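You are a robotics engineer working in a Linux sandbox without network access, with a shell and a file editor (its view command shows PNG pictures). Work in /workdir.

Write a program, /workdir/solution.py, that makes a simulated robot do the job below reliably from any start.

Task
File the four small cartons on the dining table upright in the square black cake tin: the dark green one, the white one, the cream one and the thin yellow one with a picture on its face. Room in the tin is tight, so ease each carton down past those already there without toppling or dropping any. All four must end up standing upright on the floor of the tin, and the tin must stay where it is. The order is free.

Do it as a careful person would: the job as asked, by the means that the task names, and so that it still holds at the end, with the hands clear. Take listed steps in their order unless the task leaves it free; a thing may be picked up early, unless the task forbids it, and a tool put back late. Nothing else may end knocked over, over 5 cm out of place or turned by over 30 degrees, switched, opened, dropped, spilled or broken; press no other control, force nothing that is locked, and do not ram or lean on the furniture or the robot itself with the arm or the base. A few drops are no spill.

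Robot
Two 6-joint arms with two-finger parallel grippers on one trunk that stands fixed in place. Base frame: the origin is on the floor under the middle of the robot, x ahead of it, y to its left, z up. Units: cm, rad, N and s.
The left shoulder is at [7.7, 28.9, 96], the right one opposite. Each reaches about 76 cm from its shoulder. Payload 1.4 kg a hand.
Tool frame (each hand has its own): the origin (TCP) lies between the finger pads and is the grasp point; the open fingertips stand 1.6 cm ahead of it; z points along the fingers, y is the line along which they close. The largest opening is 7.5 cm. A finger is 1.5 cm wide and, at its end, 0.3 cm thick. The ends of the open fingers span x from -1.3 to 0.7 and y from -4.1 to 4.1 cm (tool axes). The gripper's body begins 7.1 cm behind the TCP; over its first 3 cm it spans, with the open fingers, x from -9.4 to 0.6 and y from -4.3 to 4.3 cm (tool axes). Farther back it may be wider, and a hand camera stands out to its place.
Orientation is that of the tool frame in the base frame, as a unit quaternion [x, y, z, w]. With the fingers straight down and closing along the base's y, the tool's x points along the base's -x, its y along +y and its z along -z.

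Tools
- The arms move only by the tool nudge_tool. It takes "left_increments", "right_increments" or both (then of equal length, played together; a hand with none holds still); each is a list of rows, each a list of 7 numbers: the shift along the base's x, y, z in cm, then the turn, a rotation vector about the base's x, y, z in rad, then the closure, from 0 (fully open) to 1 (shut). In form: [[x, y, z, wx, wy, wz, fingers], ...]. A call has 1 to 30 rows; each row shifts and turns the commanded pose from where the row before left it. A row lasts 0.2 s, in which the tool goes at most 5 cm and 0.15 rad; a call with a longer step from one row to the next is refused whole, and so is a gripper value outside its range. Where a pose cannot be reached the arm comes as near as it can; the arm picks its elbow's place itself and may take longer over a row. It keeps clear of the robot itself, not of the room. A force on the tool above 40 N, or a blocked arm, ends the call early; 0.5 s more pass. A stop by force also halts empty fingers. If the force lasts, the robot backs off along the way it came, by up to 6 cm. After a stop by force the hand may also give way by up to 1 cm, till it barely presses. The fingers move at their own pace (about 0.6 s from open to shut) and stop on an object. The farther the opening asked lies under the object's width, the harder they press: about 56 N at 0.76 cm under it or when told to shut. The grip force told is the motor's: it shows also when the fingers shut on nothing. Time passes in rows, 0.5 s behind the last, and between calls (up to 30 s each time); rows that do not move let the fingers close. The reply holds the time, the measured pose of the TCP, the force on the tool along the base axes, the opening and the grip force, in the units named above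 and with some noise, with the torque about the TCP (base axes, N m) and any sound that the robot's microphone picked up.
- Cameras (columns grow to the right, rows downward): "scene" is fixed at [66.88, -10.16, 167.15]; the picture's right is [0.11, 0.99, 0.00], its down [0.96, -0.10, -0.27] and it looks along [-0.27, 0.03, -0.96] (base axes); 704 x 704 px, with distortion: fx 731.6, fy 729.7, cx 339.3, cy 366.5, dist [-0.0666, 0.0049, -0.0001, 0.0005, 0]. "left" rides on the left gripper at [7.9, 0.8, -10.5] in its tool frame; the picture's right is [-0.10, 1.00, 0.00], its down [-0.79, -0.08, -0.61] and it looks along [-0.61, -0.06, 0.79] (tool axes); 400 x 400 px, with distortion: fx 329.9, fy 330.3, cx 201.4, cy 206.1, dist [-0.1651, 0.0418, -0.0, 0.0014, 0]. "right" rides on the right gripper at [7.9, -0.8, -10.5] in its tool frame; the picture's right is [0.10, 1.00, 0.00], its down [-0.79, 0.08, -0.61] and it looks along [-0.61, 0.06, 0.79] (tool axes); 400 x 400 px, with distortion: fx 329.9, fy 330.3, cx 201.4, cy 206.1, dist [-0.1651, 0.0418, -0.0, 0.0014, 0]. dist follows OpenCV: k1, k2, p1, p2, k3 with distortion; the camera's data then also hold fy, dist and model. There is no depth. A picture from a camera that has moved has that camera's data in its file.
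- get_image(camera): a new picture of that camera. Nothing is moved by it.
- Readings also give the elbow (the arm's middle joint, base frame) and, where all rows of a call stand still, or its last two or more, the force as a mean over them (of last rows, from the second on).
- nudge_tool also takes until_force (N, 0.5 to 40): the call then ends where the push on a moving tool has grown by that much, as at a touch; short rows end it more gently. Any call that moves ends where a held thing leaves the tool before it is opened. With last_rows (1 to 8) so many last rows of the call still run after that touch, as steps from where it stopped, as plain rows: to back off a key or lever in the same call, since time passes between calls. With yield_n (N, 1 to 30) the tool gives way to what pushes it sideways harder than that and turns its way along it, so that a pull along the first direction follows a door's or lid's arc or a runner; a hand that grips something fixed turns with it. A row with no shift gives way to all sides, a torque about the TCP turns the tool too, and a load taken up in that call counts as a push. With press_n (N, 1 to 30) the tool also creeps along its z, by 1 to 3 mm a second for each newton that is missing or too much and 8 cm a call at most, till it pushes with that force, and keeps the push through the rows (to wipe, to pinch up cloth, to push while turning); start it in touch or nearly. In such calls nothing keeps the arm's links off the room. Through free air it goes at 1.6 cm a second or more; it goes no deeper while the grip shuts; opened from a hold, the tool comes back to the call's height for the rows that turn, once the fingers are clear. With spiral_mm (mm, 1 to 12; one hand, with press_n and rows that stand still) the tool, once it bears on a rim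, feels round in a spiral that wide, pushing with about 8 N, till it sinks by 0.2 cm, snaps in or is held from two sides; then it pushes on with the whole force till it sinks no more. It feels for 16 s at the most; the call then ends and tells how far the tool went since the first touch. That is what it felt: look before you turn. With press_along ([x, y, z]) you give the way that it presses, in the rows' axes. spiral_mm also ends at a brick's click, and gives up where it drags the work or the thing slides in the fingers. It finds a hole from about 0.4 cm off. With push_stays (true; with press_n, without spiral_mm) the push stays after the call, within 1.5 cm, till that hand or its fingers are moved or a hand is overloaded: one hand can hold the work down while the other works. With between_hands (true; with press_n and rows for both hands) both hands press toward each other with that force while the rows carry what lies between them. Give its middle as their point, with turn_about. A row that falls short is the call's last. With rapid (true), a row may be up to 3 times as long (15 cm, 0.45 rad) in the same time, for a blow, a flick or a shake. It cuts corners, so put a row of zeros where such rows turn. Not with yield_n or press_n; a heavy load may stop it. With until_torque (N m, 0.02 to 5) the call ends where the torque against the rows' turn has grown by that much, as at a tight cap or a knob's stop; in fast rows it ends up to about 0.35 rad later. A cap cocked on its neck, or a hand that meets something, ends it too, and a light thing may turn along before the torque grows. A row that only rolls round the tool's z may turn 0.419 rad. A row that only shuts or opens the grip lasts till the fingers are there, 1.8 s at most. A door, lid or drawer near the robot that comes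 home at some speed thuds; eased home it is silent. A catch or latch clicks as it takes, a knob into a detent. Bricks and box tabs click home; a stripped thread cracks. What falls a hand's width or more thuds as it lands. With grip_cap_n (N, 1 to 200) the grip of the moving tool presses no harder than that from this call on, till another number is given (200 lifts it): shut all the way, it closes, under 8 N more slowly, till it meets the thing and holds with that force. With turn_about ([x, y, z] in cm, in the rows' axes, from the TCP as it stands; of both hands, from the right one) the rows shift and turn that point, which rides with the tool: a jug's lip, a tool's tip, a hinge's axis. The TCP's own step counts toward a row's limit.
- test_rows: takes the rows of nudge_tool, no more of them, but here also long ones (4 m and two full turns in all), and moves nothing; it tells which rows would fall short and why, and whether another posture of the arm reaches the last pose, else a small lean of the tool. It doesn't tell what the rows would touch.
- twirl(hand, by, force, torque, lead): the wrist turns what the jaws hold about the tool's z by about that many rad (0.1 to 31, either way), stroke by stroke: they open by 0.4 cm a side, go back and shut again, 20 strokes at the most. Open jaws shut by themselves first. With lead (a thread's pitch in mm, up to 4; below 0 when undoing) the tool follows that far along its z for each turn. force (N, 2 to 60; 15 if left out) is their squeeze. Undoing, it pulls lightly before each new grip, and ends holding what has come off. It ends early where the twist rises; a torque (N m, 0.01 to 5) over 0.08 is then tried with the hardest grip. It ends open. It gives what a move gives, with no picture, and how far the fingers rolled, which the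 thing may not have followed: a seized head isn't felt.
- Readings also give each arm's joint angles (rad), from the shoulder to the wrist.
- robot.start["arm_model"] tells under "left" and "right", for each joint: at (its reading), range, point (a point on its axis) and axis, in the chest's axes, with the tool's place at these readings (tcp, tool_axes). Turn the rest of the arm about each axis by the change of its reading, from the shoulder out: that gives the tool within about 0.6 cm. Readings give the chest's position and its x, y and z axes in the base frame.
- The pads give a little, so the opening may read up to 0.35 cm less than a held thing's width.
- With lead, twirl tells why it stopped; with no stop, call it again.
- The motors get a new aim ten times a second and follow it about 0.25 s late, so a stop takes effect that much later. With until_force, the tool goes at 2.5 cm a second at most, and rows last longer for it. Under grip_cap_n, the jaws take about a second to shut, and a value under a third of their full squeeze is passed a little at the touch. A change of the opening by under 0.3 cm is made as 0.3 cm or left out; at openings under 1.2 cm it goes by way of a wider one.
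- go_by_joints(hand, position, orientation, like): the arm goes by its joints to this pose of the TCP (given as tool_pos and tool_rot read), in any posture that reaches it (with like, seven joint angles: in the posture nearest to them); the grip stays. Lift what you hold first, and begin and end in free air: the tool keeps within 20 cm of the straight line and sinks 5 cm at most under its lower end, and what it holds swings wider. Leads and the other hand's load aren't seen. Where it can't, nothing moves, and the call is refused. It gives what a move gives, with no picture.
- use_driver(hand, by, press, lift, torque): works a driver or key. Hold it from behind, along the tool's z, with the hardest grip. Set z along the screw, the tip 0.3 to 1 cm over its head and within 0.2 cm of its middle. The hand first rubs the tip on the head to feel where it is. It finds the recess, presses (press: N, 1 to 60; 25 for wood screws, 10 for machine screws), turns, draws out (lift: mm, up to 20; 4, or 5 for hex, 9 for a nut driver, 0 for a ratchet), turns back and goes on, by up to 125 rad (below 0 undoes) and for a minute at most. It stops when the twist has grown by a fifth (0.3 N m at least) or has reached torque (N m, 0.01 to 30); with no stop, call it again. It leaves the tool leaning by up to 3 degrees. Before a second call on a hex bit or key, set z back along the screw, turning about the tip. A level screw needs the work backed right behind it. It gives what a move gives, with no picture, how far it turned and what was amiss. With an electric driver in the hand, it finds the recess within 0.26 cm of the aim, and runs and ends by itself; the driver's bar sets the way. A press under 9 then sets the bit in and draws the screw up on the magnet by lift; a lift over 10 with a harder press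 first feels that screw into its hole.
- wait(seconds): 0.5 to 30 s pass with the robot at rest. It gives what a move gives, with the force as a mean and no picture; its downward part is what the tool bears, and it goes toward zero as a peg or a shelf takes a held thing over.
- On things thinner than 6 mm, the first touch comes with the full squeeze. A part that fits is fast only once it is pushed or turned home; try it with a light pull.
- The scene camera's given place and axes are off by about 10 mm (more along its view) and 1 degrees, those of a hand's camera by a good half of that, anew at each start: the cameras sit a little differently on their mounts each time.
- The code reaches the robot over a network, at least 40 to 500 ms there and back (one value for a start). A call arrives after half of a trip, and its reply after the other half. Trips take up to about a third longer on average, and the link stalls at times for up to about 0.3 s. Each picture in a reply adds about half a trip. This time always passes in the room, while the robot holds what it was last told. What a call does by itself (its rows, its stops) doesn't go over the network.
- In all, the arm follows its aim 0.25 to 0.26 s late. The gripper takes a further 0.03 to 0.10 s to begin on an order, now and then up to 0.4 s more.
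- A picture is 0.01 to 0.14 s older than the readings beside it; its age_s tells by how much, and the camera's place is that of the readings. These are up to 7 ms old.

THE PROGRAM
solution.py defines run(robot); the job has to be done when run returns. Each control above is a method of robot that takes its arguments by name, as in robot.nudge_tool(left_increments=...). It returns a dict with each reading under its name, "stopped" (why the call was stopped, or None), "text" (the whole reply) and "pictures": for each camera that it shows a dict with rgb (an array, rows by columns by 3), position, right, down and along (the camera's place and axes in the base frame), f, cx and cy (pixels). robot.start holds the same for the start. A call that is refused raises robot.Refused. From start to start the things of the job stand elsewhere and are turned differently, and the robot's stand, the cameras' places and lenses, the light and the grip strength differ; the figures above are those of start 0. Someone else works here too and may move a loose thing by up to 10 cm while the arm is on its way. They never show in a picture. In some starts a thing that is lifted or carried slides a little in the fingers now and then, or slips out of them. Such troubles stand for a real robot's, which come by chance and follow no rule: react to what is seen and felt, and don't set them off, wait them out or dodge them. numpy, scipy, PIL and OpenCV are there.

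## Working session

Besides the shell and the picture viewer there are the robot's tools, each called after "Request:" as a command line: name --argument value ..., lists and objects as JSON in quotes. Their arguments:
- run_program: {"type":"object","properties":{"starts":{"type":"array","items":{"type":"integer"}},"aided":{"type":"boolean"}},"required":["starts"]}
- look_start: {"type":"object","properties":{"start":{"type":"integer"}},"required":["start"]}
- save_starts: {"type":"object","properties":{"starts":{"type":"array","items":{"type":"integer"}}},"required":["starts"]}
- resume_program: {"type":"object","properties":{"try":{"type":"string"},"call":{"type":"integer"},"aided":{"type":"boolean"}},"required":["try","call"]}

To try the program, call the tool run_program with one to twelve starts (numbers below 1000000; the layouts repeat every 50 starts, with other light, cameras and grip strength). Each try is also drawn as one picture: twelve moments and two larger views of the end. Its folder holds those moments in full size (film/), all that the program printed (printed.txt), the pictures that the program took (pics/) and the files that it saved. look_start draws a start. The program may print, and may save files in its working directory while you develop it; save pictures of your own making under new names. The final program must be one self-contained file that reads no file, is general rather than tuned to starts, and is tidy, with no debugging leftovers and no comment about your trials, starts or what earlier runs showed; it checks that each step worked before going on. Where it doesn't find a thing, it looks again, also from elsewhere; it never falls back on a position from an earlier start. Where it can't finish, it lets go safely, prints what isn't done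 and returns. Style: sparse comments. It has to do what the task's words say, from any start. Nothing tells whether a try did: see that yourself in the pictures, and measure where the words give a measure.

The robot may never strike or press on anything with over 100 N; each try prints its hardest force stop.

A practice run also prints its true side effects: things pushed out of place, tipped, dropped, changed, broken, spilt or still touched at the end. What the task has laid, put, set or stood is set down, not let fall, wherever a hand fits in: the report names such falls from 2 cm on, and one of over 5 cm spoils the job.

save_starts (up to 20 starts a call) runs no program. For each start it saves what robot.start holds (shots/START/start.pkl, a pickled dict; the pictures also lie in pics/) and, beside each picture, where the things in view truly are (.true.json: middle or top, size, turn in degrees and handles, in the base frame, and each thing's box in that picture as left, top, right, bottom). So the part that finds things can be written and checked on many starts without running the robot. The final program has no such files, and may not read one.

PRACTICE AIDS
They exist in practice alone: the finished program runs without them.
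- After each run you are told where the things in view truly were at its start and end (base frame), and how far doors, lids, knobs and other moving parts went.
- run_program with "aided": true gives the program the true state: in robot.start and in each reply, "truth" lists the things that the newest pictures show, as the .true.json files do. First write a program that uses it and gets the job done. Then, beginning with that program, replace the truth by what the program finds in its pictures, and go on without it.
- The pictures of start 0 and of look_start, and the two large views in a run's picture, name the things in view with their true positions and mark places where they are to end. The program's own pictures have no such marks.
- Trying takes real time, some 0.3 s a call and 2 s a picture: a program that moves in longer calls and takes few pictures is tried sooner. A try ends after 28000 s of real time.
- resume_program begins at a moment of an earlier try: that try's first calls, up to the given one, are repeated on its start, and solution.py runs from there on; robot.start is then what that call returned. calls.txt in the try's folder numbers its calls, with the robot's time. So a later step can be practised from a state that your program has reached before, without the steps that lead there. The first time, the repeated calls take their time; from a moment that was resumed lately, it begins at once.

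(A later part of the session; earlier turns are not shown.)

```bash
cd /workdir/dev; cat p3b_fit.py p4_world.py
```

```text
def finger_edges(width, eye, f, blur):
    outlines = [(FINGER_OUTLINE + (0, width / 2, 0)) * (1, side, 1) for side in (1, -1)]
    return np.vstack([line(a, b, eye, (4 + 1.5 * blur) / f) for points in outlines for a, b in zip(points, points[1:])])


def thing_edges(name, eye, f, blur):
    return tin_edges(eye, f, blur) if name == "tin" else carton_edges(name, eye, f, blur)


Fit = collections.namedtuple("Fit", "change information quality count score")


def align(view, edges, pose, spread, screens=()):
    """Fits a body's edges to the picture, starting from its pose in the camera frame and that pose's covariance.

    edges(blur) gives the body's edge rows; screens are solids, in the camera frame, that hide them.
    """
    edges, stiffness = functools.cache(edges), np.linalg.inv(spread)

    def project(change, blur):
        placed, rows = moved(pose, change), edges(blur)
        points = carry(placed, rows[:, :3])
        shown = (points[:, 2] > 2) & (sample(view.valid, view.project(points)) > 0.99)
        for screen in screens:
            shown &= ~blocked(points, np.zeros(3), screen)
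        rows, points = rows[shown], points[shown]
        depth = points[:, 2, None, None]
        flow = view.f / depth * (placed[:2, :3] - points[:, :2, None] / depth * placed[2, :3])
        normals = unit((flow @ rows[:, 3:6, None])[:, ::-1, 0] * (1, -1))
        flow = np.concatenate([flow, np.cross(rows[:, None, :3], flow)], 2)
        return view.project(points), normals, rows[:, 6] > 0, flow

    def refine(change, stages):
        for blur, reach in stages:
            pixels, normals, signed, flow = project(change, blur)
            offsets, trust = edge_offsets(view, blur, pixels, normals, signed, reach)
            slopes, step = np.einsum("ni,nij->nj", normals, flow), np.zeros(6)
            for tolerance in (1.0, 0.7, 0.5, 0.5):
                weights = trust / (1 + ((offsets - slopes @ step) / (tolerance * reach)) ** 2) / (2 * reach) ** 2
                information = slopes.T @ (weights[:, None] * slopes)
                step = np.linalg.solve(information + stiffness, slopes.T @ (weights * offsets) - stiffness @ change)
            change = change + step
        borne = agreement(view, blur, *project(change, blur)[:3])
        return Fit(change, information, borne.sum() / max(len(borne), 1), len(borne),
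                   (borne - 0.3).sum() - 0.7 * change @ stiffness @ change)

    root, rng = np.linalg.cholesky(spread), np.random.default_rng(0)
    flow = project(np.zeros(6), 1.5)[3]
    if len(flow) < 12:
        return Fit(np.zeros(6), np.zeros((6, 6)), 0, len(flow), 0)
    doubt = np.sqrt(((flow @ root) ** 2).sum((1, 2)).mean())
    stages = [(2.5, 2.5), (1.5, 2), (1.5, 1.4), (0.9, 1.1), (0.9, 0.9)][int(doubt < 9):]
    blur = stages[0][0] if doubt < 18 else 4.0
    pixels, normals, signed, flow = project(np.zeros(6), blur)
    flow = (flow @ root).reshape(-1, 6)
    metric = flow.T @ flow / max(len(pixels), 1) / blur ** 2
    guesses = np.zeros((1, 6))
    for kept, count, scatter in ((1, 1500 if doubt > 5 else 300, 0), (60, 12, 1), (30, 12, 5)):
        steps = rng.normal(size=(kept, count, 6)) * (np.arange(count) > 0)[:, None]
        steps = steps @ np.linalg.cholesky(np.linalg.inv(scatter * (metric + 2 * np.eye(6)) + 0.7 * np.eye(6))).T
        guesses = (guesses[:kept, None] + steps).reshape(-1, 6)
        shifted = pixels + (guesses @ flow.T).reshape(len(guesses), -1, 2)
        scores = agreement(view, blur, shifted, normals, signed).sum(1) - 0.4 * (guesses ** 2).sum(1)
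        best = np.arange(count) if kept == 1 else scores.reshape(kept, count).argmax(1) + count * np.arange(kept)
        guesses = guesses[best[np.argsort(-scores[best])]]
    starts = []
    for guess in guesses:
        if len(starts) < 3 and all((guess - other) @ metric @ (guess - other) > 2 for other in starts):
            starts.append(guess)
    return max((refine(root @ start, stages) for start in starts), key=lambda fit: fit.score)


def sightings(view, camera, name, rest, count):
    """Likely poses of a thing that rests a given way up, found by sliding its top over a plan of the table."""
    scale, low, size = 4.0, np.array([10.0, -55.0]), (330, 400)
    middle = 0 if name == "tin" else np.abs(rest[2]) @ HALF[name]
    top = TABLE + (4.4 if name == "tin" else 2 * middle)
    plan = np.dstack([*(np.indices(size).T / scale + low).T, np.full(size, top)])
    points = carry(inverse(camera), plan)
    pixels = view.project(points)
    valid = (sample(view.valid, pixels) > 0.99) & (points[..., 2] > 2)
    if valid.sum() < 100:
        return []
    field = edge_field(sample(cv2.GaussianBlur(view.image, (0, 0), 0.7), pixels), valid.astype(np.float32), 0.9)[3]
    rows = thing_edges(name, rest.T @ (0, 0, 1000), 1000 * scale, 0.9)
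    reach = int(np.linalg.norm((rows[:, :3] @ rest.T)[:, :2], axis=1).max() * scale) + 2
    field = cv2.copyMakeBorder(field, *[reach] * 4, cv2.BORDER_CONSTANT)
    yaws = np.radians(np.arange(0, 90, 3) if name == "tin" else np.arange(0, 360, 7.5))
    scores = []
    for yaw in yaws:
        rotation, kernel = spin(2, yaw) @ rest, np.zeros((2 * reach + 1, 2 * reach + 1, 4), np.float32)
        spots = np.round(rows[:, :3] @ rotation.T * scale).astype(int) + reach
        normals = (rows[:, 3:6] @ rotation.T)[:, :2] * (1, -1)
        np.add.at(kernel, (spots[:, 0], spots[:, 1]), field_weights(normals, rows[:, 6] > 0))
        scores.append(cv2.matchTemplate(field, kernel, cv2.TM_CCORR))
    best, turns, poses = np.max(scores, 0), yaws[np.argmax(scores, 0)], []
    for _ in range(count):
        i, j = np.unravel_index(best.argmax(), best.shape)
        poses.append(frame((*plan[i, j, :2], TABLE + middle), spin(2, turns[i, j]) @ rest))
        cv2.circle(best, (int(j), int(i)), int(1.5 * scale), -1e6, -1)
    return poses
# ---------------------------------------------------------------- what is known of the world

HALF_TURN = frame((0, 0, 0), spin(2, np.pi))
RESTS = [np.eye(3), spin(0, -np.pi / 2), spin(0, np.pi / 2), spin(1, np.pi / 2), spin(1, -np.pi / 2), spin(0, np.pi)]


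def variances(*sigmas):
    return np.diag(np.repeat(sigmas, 6 // len(sigmas)) ** 2.0)


def own_axes(pose, spread):
    axes = twists(frame((0, 0, 0), pose[:3, :3]))
    return axes.T @ spread @ axes


def upright(pose):
    return pose[..., 2, 2] > 0.98


def in_tin(pose, tin):
    return np.abs((inverse(tin) @ pose)[..., :2, 3]).max(-1) < TIN_INNER


class World:
    """One Kalman filter over the errors of the cameras and arms and the poses of the tin and the cartons.

    A held carton's pose is kept in the frame of the tool that holds it.
    """

    def __init__(self, start):
        keys = ["scene", "wobble", "tin", *CARTONS, *itertools.product(HANDS, ("joints", "base", "mount"))]
        self.slot = {key: slice(6 * i, 6 * i + 6) for i, key in enumerate(keys)}
        self.cov = np.zeros((6 * len(keys),) * 2)
        self.value, self.held, self.readings = {}, {}, start
        self.put("scene", camera_pose(start["pictures"]["scene"]), variances(1, 1, 1.5, 0.015, 0.015, 0.015))
        self.put("wobble", np.eye(4), variances(0, 0))
        for hand in HANDS:
            mount = inverse(self.tool_read(hand)) @ camera_pose(start["pictures"][hand])
            self.put((hand, "mount"), mount, variances(0.6, 0.01))
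            self.put((hand, "joints"), np.zeros(6), variances(0.025, 0.025, 0.025, 0.05, 0.04, 0.05))
            self.put((hand, "base"), np.eye(4), variances(0.8, 0.003))
            # The joints' errors show in the hand's turn far more than in its place.
            points, axes, tool = arm_chain(hand, arm_joints(hand, pointing((45, -10 * HANDS[hand], 88), 0, 0.4))[0])
            mix = np.eye(len(self.cov))
            mix[self.slot[hand, "base"], self.slot[hand, "joints"]][:3] = np.cross(axes, points - tool[:3, 3]).T
            self.cov = mix @ self.cov @ mix.T

    def put(self, key, value, spread):
        slot = self.slot[key]
        self.cov[slot], self.cov[:, slot] = 0, 0
        self.value[key], self.cov[slot, slot] = value, spread

    def rest(self, name, pose, shift, twist):
        """Notes a thing as lying flat on the table or in the tin, near the given pose."""
        axis = np.abs(pose[2, :3]).argmax()
        rotation = Rotation.align_vectors([UP * np.sign(pose[2, axis])], [pose[:3, axis]])[0].as_matrix() @ pose[:3, :3]
        height = TABLE
        if name != "tin":
            height += HALF[name][axis] + TIN_FLOOR * ("tin" in self.value and in_tin(pose, self.value["tin"]))
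        self.held.pop(name, None)
        self.put(name, frame((*pose[:2, 3], height), rotation), variances(0, 0))
        self.loosen(name, variances(shift, shift, 0.02, 0.002, 0.002, twist))

    def grip(self, name, hand):
        """Notes a carton as held: squared up and centred between the fingers."""
        pose = inverse(self.tool(hand)) @ self.value[name]
        axis = np.abs(pose[1, :3]).argmax()
        rotation = Rotation.align_vectors([(0, np.sign(pose[1, axis]), 0)], [pose[:3, axis]])[0].as_matrix()
        self.held[name] = hand
        self.put(name, frame(pose[:3, 3] * (1, 0, 1), rotation @ pose[:3, :3]), variances(0, 0))
        self.loosen(name, variances(0.1, 0.05, 0.1, 0.01, 0.02, 0.01))

    def loosen(self, name, spread):
        """Adds doubt, given along the axes of the frame that a thing's pose is kept in."""
        self.cov[self.slot[name], self.slot[name]] += own_axes(self.value[name], spread)

    def forget(self, name):
        self.value.pop(name, None)
        self.held.pop(name, None)

    def unknown(self):
        return [name for name in ("tin", *CARTONS) if name not in self.value]

    def things(self):
        return {name: self.value[name] for name in ("tin", *CARTONS) if name in self.value and name not in self.held}

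    def tool_read(self, hand):
        readings = self.readings
        return frame(readings[hand + "_tool_pos"], Rotation.from_quat(readings[hand + "_tool_rot"]).as_matrix())

    def joints_read(self, hand):
        return np.delete(self.readings[hand + "_joint angles"], 2)

    def width(self, hand):
        return self.readings[hand + "_grip_width"]

    def joints_for(self, hand, poses):
        """The joint readings at which the tool truly has these poses."""
        return arm_joints(hand, inverse(self.value[hand, "base"]) @ poses)[0] - self.value[hand, "joints"]

    def leeway(self, hand, poses):
        """How far the poses are from the joints' ends, in radians; a cm of spare reach counts as 0.06."""
        q, spare = arm_joints(hand, inverse(self.value[hand, "base"]) @ poses)
        q = q - self.value[hand, "joints"]
        room = np.minimum(q - JOINT_LOW, JOINT_HIGH - q).min(-1)
        return np.minimum(room, 0.06 * (spare - 0.3))

    def tool_at(self, hand, q):
        return self.value[hand, "base"] @ arm_chain(hand, q + self.value[hand, "joints"])[2]

    def tool(self, hand):
        return self.tool_at(hand, self.joints_read(hand))

    def locate(self, key):
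        """The pose of a camera, a tool or a thing, and how it moves with the filter's state."""
        if key in HANDS:
            base = self.value[key, "base"]
            points, axes, _ = arm_chain(key, self.joints_read(key) + self.value[key, "joints"])
            pose, motion = self.tool(key) @ self.value["wobble"], np.zeros((6, len(self.cov)))
            motion[:, self.slot[key, "joints"]] = twists(base) @ np.vstack([np.cross(points, axes).T, axes.T])
            motion[:, self.slot[key, "base"]], motion[:, self.slot["wobble"]] = twists(base), twists(pose)
            return pose, motion
        carrier = key[0] if isinstance(key, tuple) else self.held.get(key)
        pose, motion = self.locate(carrier) if carrier else (np.eye(4), np.zeros((6, len(self.cov))))
        pose = pose @ self.value[key]
        motion[:, self.slot[key]] = twists(pose)
        return pose, motion

    def unhidden(self, view, name, pose):
        """A function that gives, for a blur, the edges of a thing that the other things and the arms leave in sight."""
        eye = self.locate(view.key)[0][:3, 3]
        own_eye = carry(inverse(pose), eye[None])[0]
        if name in HANDS:
            return lambda blur: finger_edges(self.width(name), own_eye, view.f, blur)
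        boxes = [solid(carry(self.locate(other)[0], corners(-HALF[other] - 0.1, HALF[other] + 0.1)))
                 for other in CARTONS if other != name and other in self.value]
        arms = [arm_spheres(hand, self.joints_read(hand)) for hand in HANDS if hand != view.source]
        centres, radii = np.hsplit(np.vstack(arms), [3])

        def edges(blur):
            rows = thing_edges(name, own_eye, view.f, blur)
            points = carry(pose, rows[:, :3])
            sights = points - eye
            share = np.clip((centres - eye) @ sights.T / (sights ** 2).sum(1), 0, 1)
            hidden = (np.linalg.norm(eye + share[..., None] * sights - centres[:, None], axis=2) < radii).any(0)
            for box in boxes:
                hidden |= blocked(points, eye, box)
            if name != "tin" and "tin" in self.value:
                into_tin = inverse(self.value["tin"])
                hidden |= behind_tin(carry(into_tin, points), carry(into_tin, eye[None])[0])
            return rows[~hidden]
        return edges

    def match(self, view, name, pose=None, slack=0):
        """Fits a thing, or a hand's fingers, to the picture from where it is believed or supposed to be."""
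        camera, camera_motion = self.locate(view.key)
        pose, motion = self.locate(name) if pose is None else (pose, 0)
        relation = twists(inverse(pose)) @ (motion - camera_motion)
        spread = relation @ self.cov @ relation.T + variances(0.04, 0.006) + slack
        screens = []
        if view.source in HANDS and name not in HANDS:
            screens = [solid(carry(inverse(self.value[view.key]), part))
                       for part in gripper_solids(self.width(view.source))]
        return align(view, self.unhidden(view, name, pose), inverse(camera) @ pose, spread, screens), relation, spread

    def absorb(self, fit, relation, spread):
        curvature = variances(np.linalg.norm(fit.change[:3]) * np.linalg.norm(fit.change[3:]), 0)
        gain = self.cov @ relation.T @ np.linalg.inv(spread + curvature)
        self.cov -= gain @ (spread - np.linalg.inv(np.linalg.inv(spread) + fit.information)) @ gain.T
        self.cov = (self.cov + self.cov.T) / 2
        change = gain @ fit.change
        for key, value in self.value.items():
            step = change[self.slot[key]]
            self.value[key] = value + step if value.ndim == 1 else moved(value, step)

    def follow(self, view, name):
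        """Looks for a thing at and near its place; tells whether it shows, or None where too little of it could."""
        if name in HANDS:
            match = self.match(view, name)
            self.notes["fingers"] = match[0]  # DEV
            if match[0].quality > 0.7:
                self.absorb(*match)
            return None
        pose, match = self.locate(name)[0], self.match(view, name)
        if match[0].count < 25:
            return None
        slack = own_axes(self.value[name], variances(1.2, 0.05, 1.2, 0.01, 0.2, 0.02) if name in self.held else
                         variances(1.0, 1.0, 0.02, 0.002, 0.002, 0.2))
        if match[0].quality < 0.78 and match[0].count > 50:
            fit, value = self.match(view, name, pose, slack)[0], self.value[name]
            if name != "tin" and name not in self.held:
                flipped = self.match(view, name, pose @ HALF_TURN, slack)[0]
                if flipped.score > fit.score + 6 and flipped.quality > fit.quality + 0.05:
                    fit, value = flipped, value @ HALF_TURN
            if fit.quality > max(0.6, match[0].quality + 0.1) and fit.score > match[0].score + 8:
                log(f"   loose {name} {fit.change.round(2)} flip {value is not self.value[name]} q {match[0].quality:.2f} -> {fit.quality:.2f}")  # DEV
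                self.put(name, moved(value, fit.change), slack)
                match = self.match(view, name)
        self.notes[name] = match[0]  # DEV
        if match[0].quality > 0.45:
            self.absorb(*match)
        return bool(match[0].quality > 0.45)

    def digest(self, view):
        """Learns from a picture; tells for each thing whether it showed where it should."""
        self.put("wobble", np.eye(4), variances(0.05, 0.002))
        names = list(self.things())
        self.notes = {}  # DEV
        if view.source in HANDS:
            slot = self.slot[view.source, "joints"]
            self.cov[slot, slot] += variances(0.001, 0.002)
            held = [name for name, hand in self.held.items() if hand == view.source]
            names += held
            for name in held:
                self.loosen(name, variances(0.15, 0.01, 0.15, 0.002, 0.03, 0.002))
            if not held:
                self.follow(view, view.source)
        camera = inverse(self.locate(view.key)[0])

        def detail(name):
            pose = self.locate(name)[0]
            rows = self.unhidden(view, name, pose)(2.5)
            points = carry(camera @ pose, rows[:, :3])
            return (sample(view.valid, view.project(points)) * (points[:, 2] > 2)).sum() / (3 if name == "tin" else 1)

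        shown = {}
        for name in sorted(names, key=detail, reverse=True):
            match = self.match(view, name)
            if match[0].quality > 0.72 and match[0].count > 40:
                self.absorb(*match)
                shown[name] = True
                self.notes[name] = match[0]  # DEV
        return shown | {name: self.follow(view, name) for name in names if name not in shown}

    def find(self, view, rests, least):
        """Searches the whole picture for things whose place is unknown."""
        camera, found = self.locate(view.key)[0], []
        for name in self.unknown():
            for rest in RESTS[:1] if name == "tin" else rests:
                for pose in sightings(view, camera, name, rest, 4):
                    for flip in (0, np.pi)[:1 if name == "tin" else 2]:
                        start = frame(pose[:3, 3], spin(2, flip) @ pose[:3, :3])
                        slack = own_axes(start, variances(0.3, 0.3, 0.3, 0.01, 0.01, 0.08))
                        edges = self.unhidden(view, name, start)
                        fit = align(view, edges, inverse(camera) @ start, slack)
                        if fit.quality > least and fit.count > 40:
                            found.append((fit.quality + 0.001 * fit.score, name, moved(start, fit.change)))
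        for _, name, pose in sorted(found, key=lambda entry: -entry[0]):
            taken = [other[:2, 3] for key, other in self.things().items() if key != "tin"]
            if name not in self.value and (name == "tin" or all(np.linalg.norm(pose[:2, 3] - at) > 2.2 for at in taken)):
                self.rest(name, pose, 2.0, 0.1)
                log(f'   found {name} {_:.2f} at {pose[:3, 3].round(1)} up {pose[2, :3].round(1)}')  # DEV
                self.absorb(*self.match(view, name))
```

```bash
cd /workdir/dev; cat p5_plan.py
```

```text
# ---------------------------------------------------------------- planning

# An obstacle is an upright box that reaches down to the table: x, y, yaw, half length, half width, top.
TRUNK = [(4, 0, 0, 12.7, 44, 85.8), (0, 0, 0, 4, 4, 200), (6, 30, 0, 7, 7, 104), (6, -30, 0, 7, 7, 104)]
SPREAD, EXTRA_MOVE, GIVE_UP = 2.0, 3.0, 60.0
Move = collections.namedtuple("Move", "name hand grasp place")


def hand_spheres(hand, width):
    """Centres and radii in the tool frame: the body and the camera first, then the fingers."""
    rack = [(x, y, -7.9, 1.9) for x in (-0.9, -4.4, -7.9) for y in (-4, -1.3, 1.3, 4)]
    camera = [(8.9, -0.8 * HANDS[hand], -11.7, 2.1)] + [(x, 0, -12, 1) for x in (2.5, 4.5, 6.5)]
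    sections = ((1.45, 0.16, (-0.4, 0.5)), (0, 0.26, (-1.6, 0.5)), (-1.5, 0.42, (-2.4, 0.4)),
                (-3, 0.66, (-3.2, -1.4, 0.25)), (-4.5, 0.95, (-4, -2, 0.05)), (-6, 1.2, (-6, -3, -0.1)))
    fingers = [(x, side * (width / 2 + r), z, r) for z, r, xs in sections for x in xs for side in (1, -1)]
    return np.array(rack + camera + [(-4.4, 0, -13, 3.6), (-4.4, 0, -17.5, 4.5)] + fingers)


def carton_spheres(name):
    grid = np.array(list(itertools.product(np.linspace(-1, 1, 7), (-1, 0, 1), np.linspace(-1, 1, 5))))
    points = grid[(np.abs(grid) == 1).sum(1) >= 2] * HALF[name]
    return np.column_stack([points, np.zeros(len(points))])


def placed(poses, spheres):
    centres = carry(poses, spheres[..., :3])
    return np.concatenate([centres, np.broadcast_to(spheres[..., 3:], centres.shape[:-1] + (1,))], -1).astype(np.float32)


def obstacles(name, pose):
    if name == "tin":
        walls = pose @ frame((0, 0, 0), spin(2, np.arange(4) * np.pi / 2)) @ frame((9.3, 0, 0))
        return [(*wall[:2, 3], np.arctan2(wall[1, 0], wall[0, 0]), 0.8, TIN_HALF, TABLE + TIN_RIM) for wall in walls]
    first, second, third = np.argsort(np.abs(pose[2, :3]))
    yaw = np.arctan2(pose[1, first], pose[0, first]) % np.pi
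    box = (*pose[:2, 3], yaw, HALF[name][first], HALF[name][second], pose[2, 3] + HALF[name][third])
    return [tuple(np.round(box, 2))]


def surroundings(world, but=None):
    return TRUNK + [box for name, pose in world.things().items() if name != but for box in obstacles(name, pose)]


def gap(spheres, obstacle):
    x, y, yaw, length, width, top = map(float, obstacle)
    dx, dy, cos, sin = spheres[..., 0] - x, spheres[..., 1] - y, float(np.cos(yaw)), float(np.sin(yaw))
    beyond = (np.abs(dx * cos + dy * sin) - length, np.abs(dy * cos - dx * sin) - width, spheres[..., 2] - top)
    return (np.sqrt(sum(np.maximum(part, 0) ** 2 for part in beyond)) - spheres[..., 3]).min(-1)


def risk(room):
    return np.where(room > 0.25, 3 * np.exp((0.25 - np.maximum(room, 0)) / 0.4), np.inf)


def strain(world, hand, tools):
    room = world.leeway(hand, tools)
    return np.where(room > 0.04, 2 * np.exp(-np.maximum(room, 0) / 0.08), np.inf)


def span(name, grasp):
    return 2 * HALF[name][np.abs(grasp[:3, 1]).argmax()]


def opening(name, grasp):
    return min(OPEN, span(name, grasp) + SPREAD)


def grasps(name, rotation):
    """Tool poses, in a carton's frame, that take it from above as it rests, each with what speaks against it."""
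    half, level = HALF[name], np.argsort(np.abs(rotation[2]))
    for (across, along), side in itertools.product(itertools.permutations(level[:2]), (1, -1)):
        if 2 * half[across] > OPEN:
            continue
        ahead, tall = side * rotation[:, along], half[level[2]]
        tight = {6: 1.2, 7: 3.5}.get(round(2 * half[across]), 0)
        for tilt, offset in itertools.product(np.radians(np.arange(-40, 71, 10)), (-0.5, 0, 0.5)):
            if offset and half[along] < 2.5 or offset > 0 and level[2] == 2 and tilt > 0:
                continue
            position = ahead * offset * half[along] + UP * max(tall - 2.2, 2.15 - tall)
            grasp = frame((0, 0, 0), rotation.T) @ pointing(position, np.arctan2(ahead[1], ahead[0]), tilt)
            yield grasp, tight + 0.3 * abs(offset) + 0.6 * (tilt - 0.45) ** 2


def slots(name, tin):
    room = TIN_FLAT - HALF[name][:2] - 0.9
    grid = itertools.product(range(4), (-1, 0, 1), np.linspace(-1, 1, 7))
    return [tin @ frame((0, 0, TIN_FLOOR + HALF[name][2]), spin(2, quarter * np.pi / 2)) @ frame((*(room * (u, v)), 0))
            for quarter, u, v in grid]


class Ways:
    """How one carton can get into the tin: directly, or set down on the way to take it anew."""

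    def __init__(self, world, name, spots):
        self.name, self.holder, start = name, world.held.get(name), world.locate(name)[0]
        rests = [np.eye(3)]
        if start[2, 2] < 0.7:
            rests.append(max(RESTS, key=lambda rest: rest[2] @ start[2, :3]))
        options = [option for rest in rests for option in grasps(name, rest)]
        if self.holder:
            options.insert(0, (inverse(world.value[name]), 0))
        in_slots = slots(name, world.value["tin"])
        aside = [frame((*spot, TABLE + np.abs(rest[2]) @ HALF[name]), spin(2, yaw) @ rest)
                 for spot in spots for rest in rests for yaw in np.arange(12) * np.pi / 6]
        self.places, self.slots = np.array([start] + in_slots + aside), range(1, 1 + len(in_slots))
        self.footprints = placed(self.places, carton_spheres(name))
        self.takes, costs, spheres = [], [], []
        for hand, (index, (grasp, cost)) in itertools.product(HANDS, enumerate(options)):
            own = placed(grasp, hand_spheres(hand, opening(name, grasp)))
            tools = self.places @ grasp
            around = placed(self.places, own)
            cost = cost + np.maximum(strain(world, hand, tools), strain(world, hand, frame((0, 0, 6)) @ tools)) / 2
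            cost += risk((around[..., 2] - around[..., 3]).min(-1) - TABLE + 0.2) + np.where(tools[:, 2, 2] > 0, np.inf, 0)
            if self.holder:
                cost[0] = 0 if (hand, index) == (self.holder, 0) else np.inf
            inside = np.linalg.norm(np.maximum(np.abs(own[:18, :3]) - HALF[name], 0), axis=1) - own[:18, 3]
            if (inside.min() > 0.6 or self.holder and index == 0) and np.isfinite(cost).any():
                self.takes.append((hand, grasp))
                costs.append(cost)
                spheres.append(around[np.isfinite(cost)])
        self.base, self.spheres = np.array(costs, np.float32), np.concatenate(spheres)
        self.usable, self.among = np.isfinite(self.base), functools.cache(self.among)
        self.base = self.costs(TRUNK + obstacles("tin", world.value["tin"]))

    def among(self, obstacle):
        cost = np.zeros(self.base.shape, np.float32)
        cost[self.usable] = risk(gap(self.spheres, obstacle))
        cost[:, 1:] += risk(gap(self.footprints[1:], obstacle))
        if self.holder:
            cost[:, 0] = 0
        return cost

    def costs(self, boxes):
        return sum(map(self.among, boxes), self.base)

    def chains(self, boxes, length):
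        """For each number of moves, the cost of reaching each place, and of holding the carton each way before it."""
        cost, steps = self.costs(boxes), []
        holding = cost[:, 0]
        for _ in range(length):
            reaching = (holding[:, None] + cost).min(0)
            reaching[0] = np.inf
            steps.append((holding, reaching))
            holding = (reaching + cost).min(1) + EXTRA_MOVE
        return cost, steps

    def first_move(self, boxes, slot):
        cost, steps = self.chains(boxes, 3)
        place = slot
        for count in range(np.argmin([reaching[slot] for _, reaching in steps]), -1, -1):
            take = (steps[count][0] + cost[:, place]).argmin()
            if count:
                place = (steps[count - 1][1] + cost[take]).argmin()
        return Move(self.name, *self.takes[take], self.places[place])


def plan(world, names, spots):
    """The next move of the best order and arrangement found for the named cartons, or None."""
    ways = {name: Ways(world, name, spots) for name in names}
    boxes = {name: obstacles(name, pose)[0] for name, pose in world.things().items() if name != "tin"}
    staying = [box for name, box in boxes.items() if name not in names]

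    @functools.cache
    def slot_costs(name, others):
        steps = ways[name].chains(staying + list(others), 2 if upright(ways[name].places[0]) else 3)[1]
        return np.min([reaching for _, reaching in steps], 0)

    @functools.cache
    def slot_box(name, slot):
        return obstacles(name, ways[name].places[slot])[0]

    def prospect(entry):
        cost, done, filled, _ = entry
        return cost + sum(min(GIVE_UP, slot_costs(name, filled)[ways[name].slots].min())
                          for name in names if name not in done)

    beam, finished = [(0, frozenset(), frozenset(), ())], []
    for _ in names:
        children = {}
        for cost, done, filled, steps in beam:
            for name in [name for name in world.held if name not in done] or [n for n in names if n not in done]:
                waiting = {boxes[other] for other in names if other != name and other not in done and other in boxes}
                prices = slot_costs(name, filled | waiting)
                for slot in ways[name].slots:
                    key = done | {name}, filled | {slot_box(name, slot)}
                    if cost + prices[slot] < children.get(key, (np.inf,))[0]:
                        children[key] = cost + prices[slot], *key, steps + ((name, slot),)
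        beam = sorted(sorted(children.values(), key=lambda entry: entry[0])[:2500], key=prospect)[:40]
        finished += [(cost + GIVE_UP * (len(names) - len(done)), steps) for cost, done, _, steps in beam]
    if not finished:
        return None
    cost, steps = min(finished)
    name, slot = steps[0]
    move = ways[name].first_move([box for other, box in boxes.items() if other != name], slot)
    plan.last = cost, steps, ways  # DEV
    return move


def raised(pose, height):
    return frame((0, 0, height)) @ pose


def bearing(hand, position):
    return np.arctan2(position[1] + 30 * HANDS[hand], position[0] - 6)


def route(world, hand, goal, least):
    """Tool poses that lead from above the tool to at least `least` above the goal, or None where there is no way."""
    start, share, rng = world.tool(hand), np.linspace(0, 1, 25), np.random.default_rng(0)
    held = [name for name, holder in world.held.items() if holder == hand]
    spheres = np.vstack([hand_spheres(hand, world.width(hand))] +
                        [placed(world.value[name], carton_spheres(name)) for name in held])
    headings = []
    for pose in (start, goal):
        radial = bearing(hand, pose[:3, 3])
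        headings.append(radial + (np.arctan2(-pose[0, 1], pose[1, 1]) - radial + np.pi) % (2 * np.pi) - np.pi)
    swing = headings[1] - headings[0]
    rest = turn_vector(spin(2, -swing) @ goal[:3, :3] @ start[:3, :3].T)
    turns = spin(2, share * swing) @ Rotation.from_rotvec(np.outer(share, rest)).as_matrix() @ start[:3, :3]

    def rooms_at(poses):
        around = placed(poses, spheres)
        above_table = (around[..., 2] - around[..., 3]).min(-1) - TABLE
        return np.array([gap(around, box) for box in surroundings(world)] + [above_table])

    least_leeway = min(0.01, world.leeway(hand, start) - 0.01)
    least_room = min(0.6, rooms_at(start).min() - 0.05)

    def tried(shapes):
        first = start[:3, 3] + np.maximum(shapes[:, None, :1], 0) * UP
        last = goal[:3, 3] + np.maximum(shapes[:, None, 1:2], least) * UP
        bulge = np.sin(np.pi * share)[:, None] * shapes[:, None, 2:]
        poses = frame(first + share[:, None] * (last - first) + bulge, turns)
        rooms, tight = rooms_at(poses).min(2), world.leeway(hand, poses).min(1)
        length = np.linalg.norm(np.diff(poses[..., :3, 3], axis=1), axis=2).sum(1)
        length += (first - start[:3, 3])[:, 0, 2] + (last - goal[:3, 3])[:, 0, 2]
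        cost = 0.03 * length + 3 * np.exp(((1 if held else 2) - rooms) / 0.7).sum(0) + 2 * np.exp(-tight / 0.06)
        cost += 1000 * ((tight < least_leeway) | (rooms.min(0) < least_room))
        return shapes[cost.argmin()], poses[cost.argmin()], cost.min()

    best = tried(rng.normal((7, 7, 0, 0, 1), (6, 6, 5, 5, 3), (160, 5)))
    for scatter in (2.5, 1.2):
        best = tried(best[0] + rng.normal(0, scatter, (60, 5)) * (np.arange(60) > 0)[:, None])
    return best[1] if best[2] < 1000 else None


def viewpoint(world, hand, target, aside):
    """A tool pose, well above things, from which the hand's camera sees the target; None if there is none."""
    heading, tilt, distance = np.reshape(np.meshgrid(np.linspace(-1, 1, 11), np.linspace(0, 0.7, 8),
                                                     np.arange(20, 42, 3)), (3, -1))
    turns = pointing(np.zeros(3), bearing(hand, target) + heading, tilt)[:, :3, :3]
    eyes = target - turns @ unit(np.array([-0.42, 0, 0.91])) * distance[:, None]
    poses = frame(eyes - turns @ world.value[hand, "mount"][:3, 3], turns)
    around = placed(poses, hand_spheres(hand, OPEN))
    room = np.min([gap(around, box) for box in TRUNK] + [(around[..., 2] - around[..., 3]).min(1) - TABLE - 10], 0)
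    cost = 3 * strain(world, hand, poses) + risk(room - 4) + 2 * (heading - aside) ** 2 + ((distance - 26) / 12) ** 2
    return poses[cost.argmin()] if np.isfinite(cost.min()) else None
```

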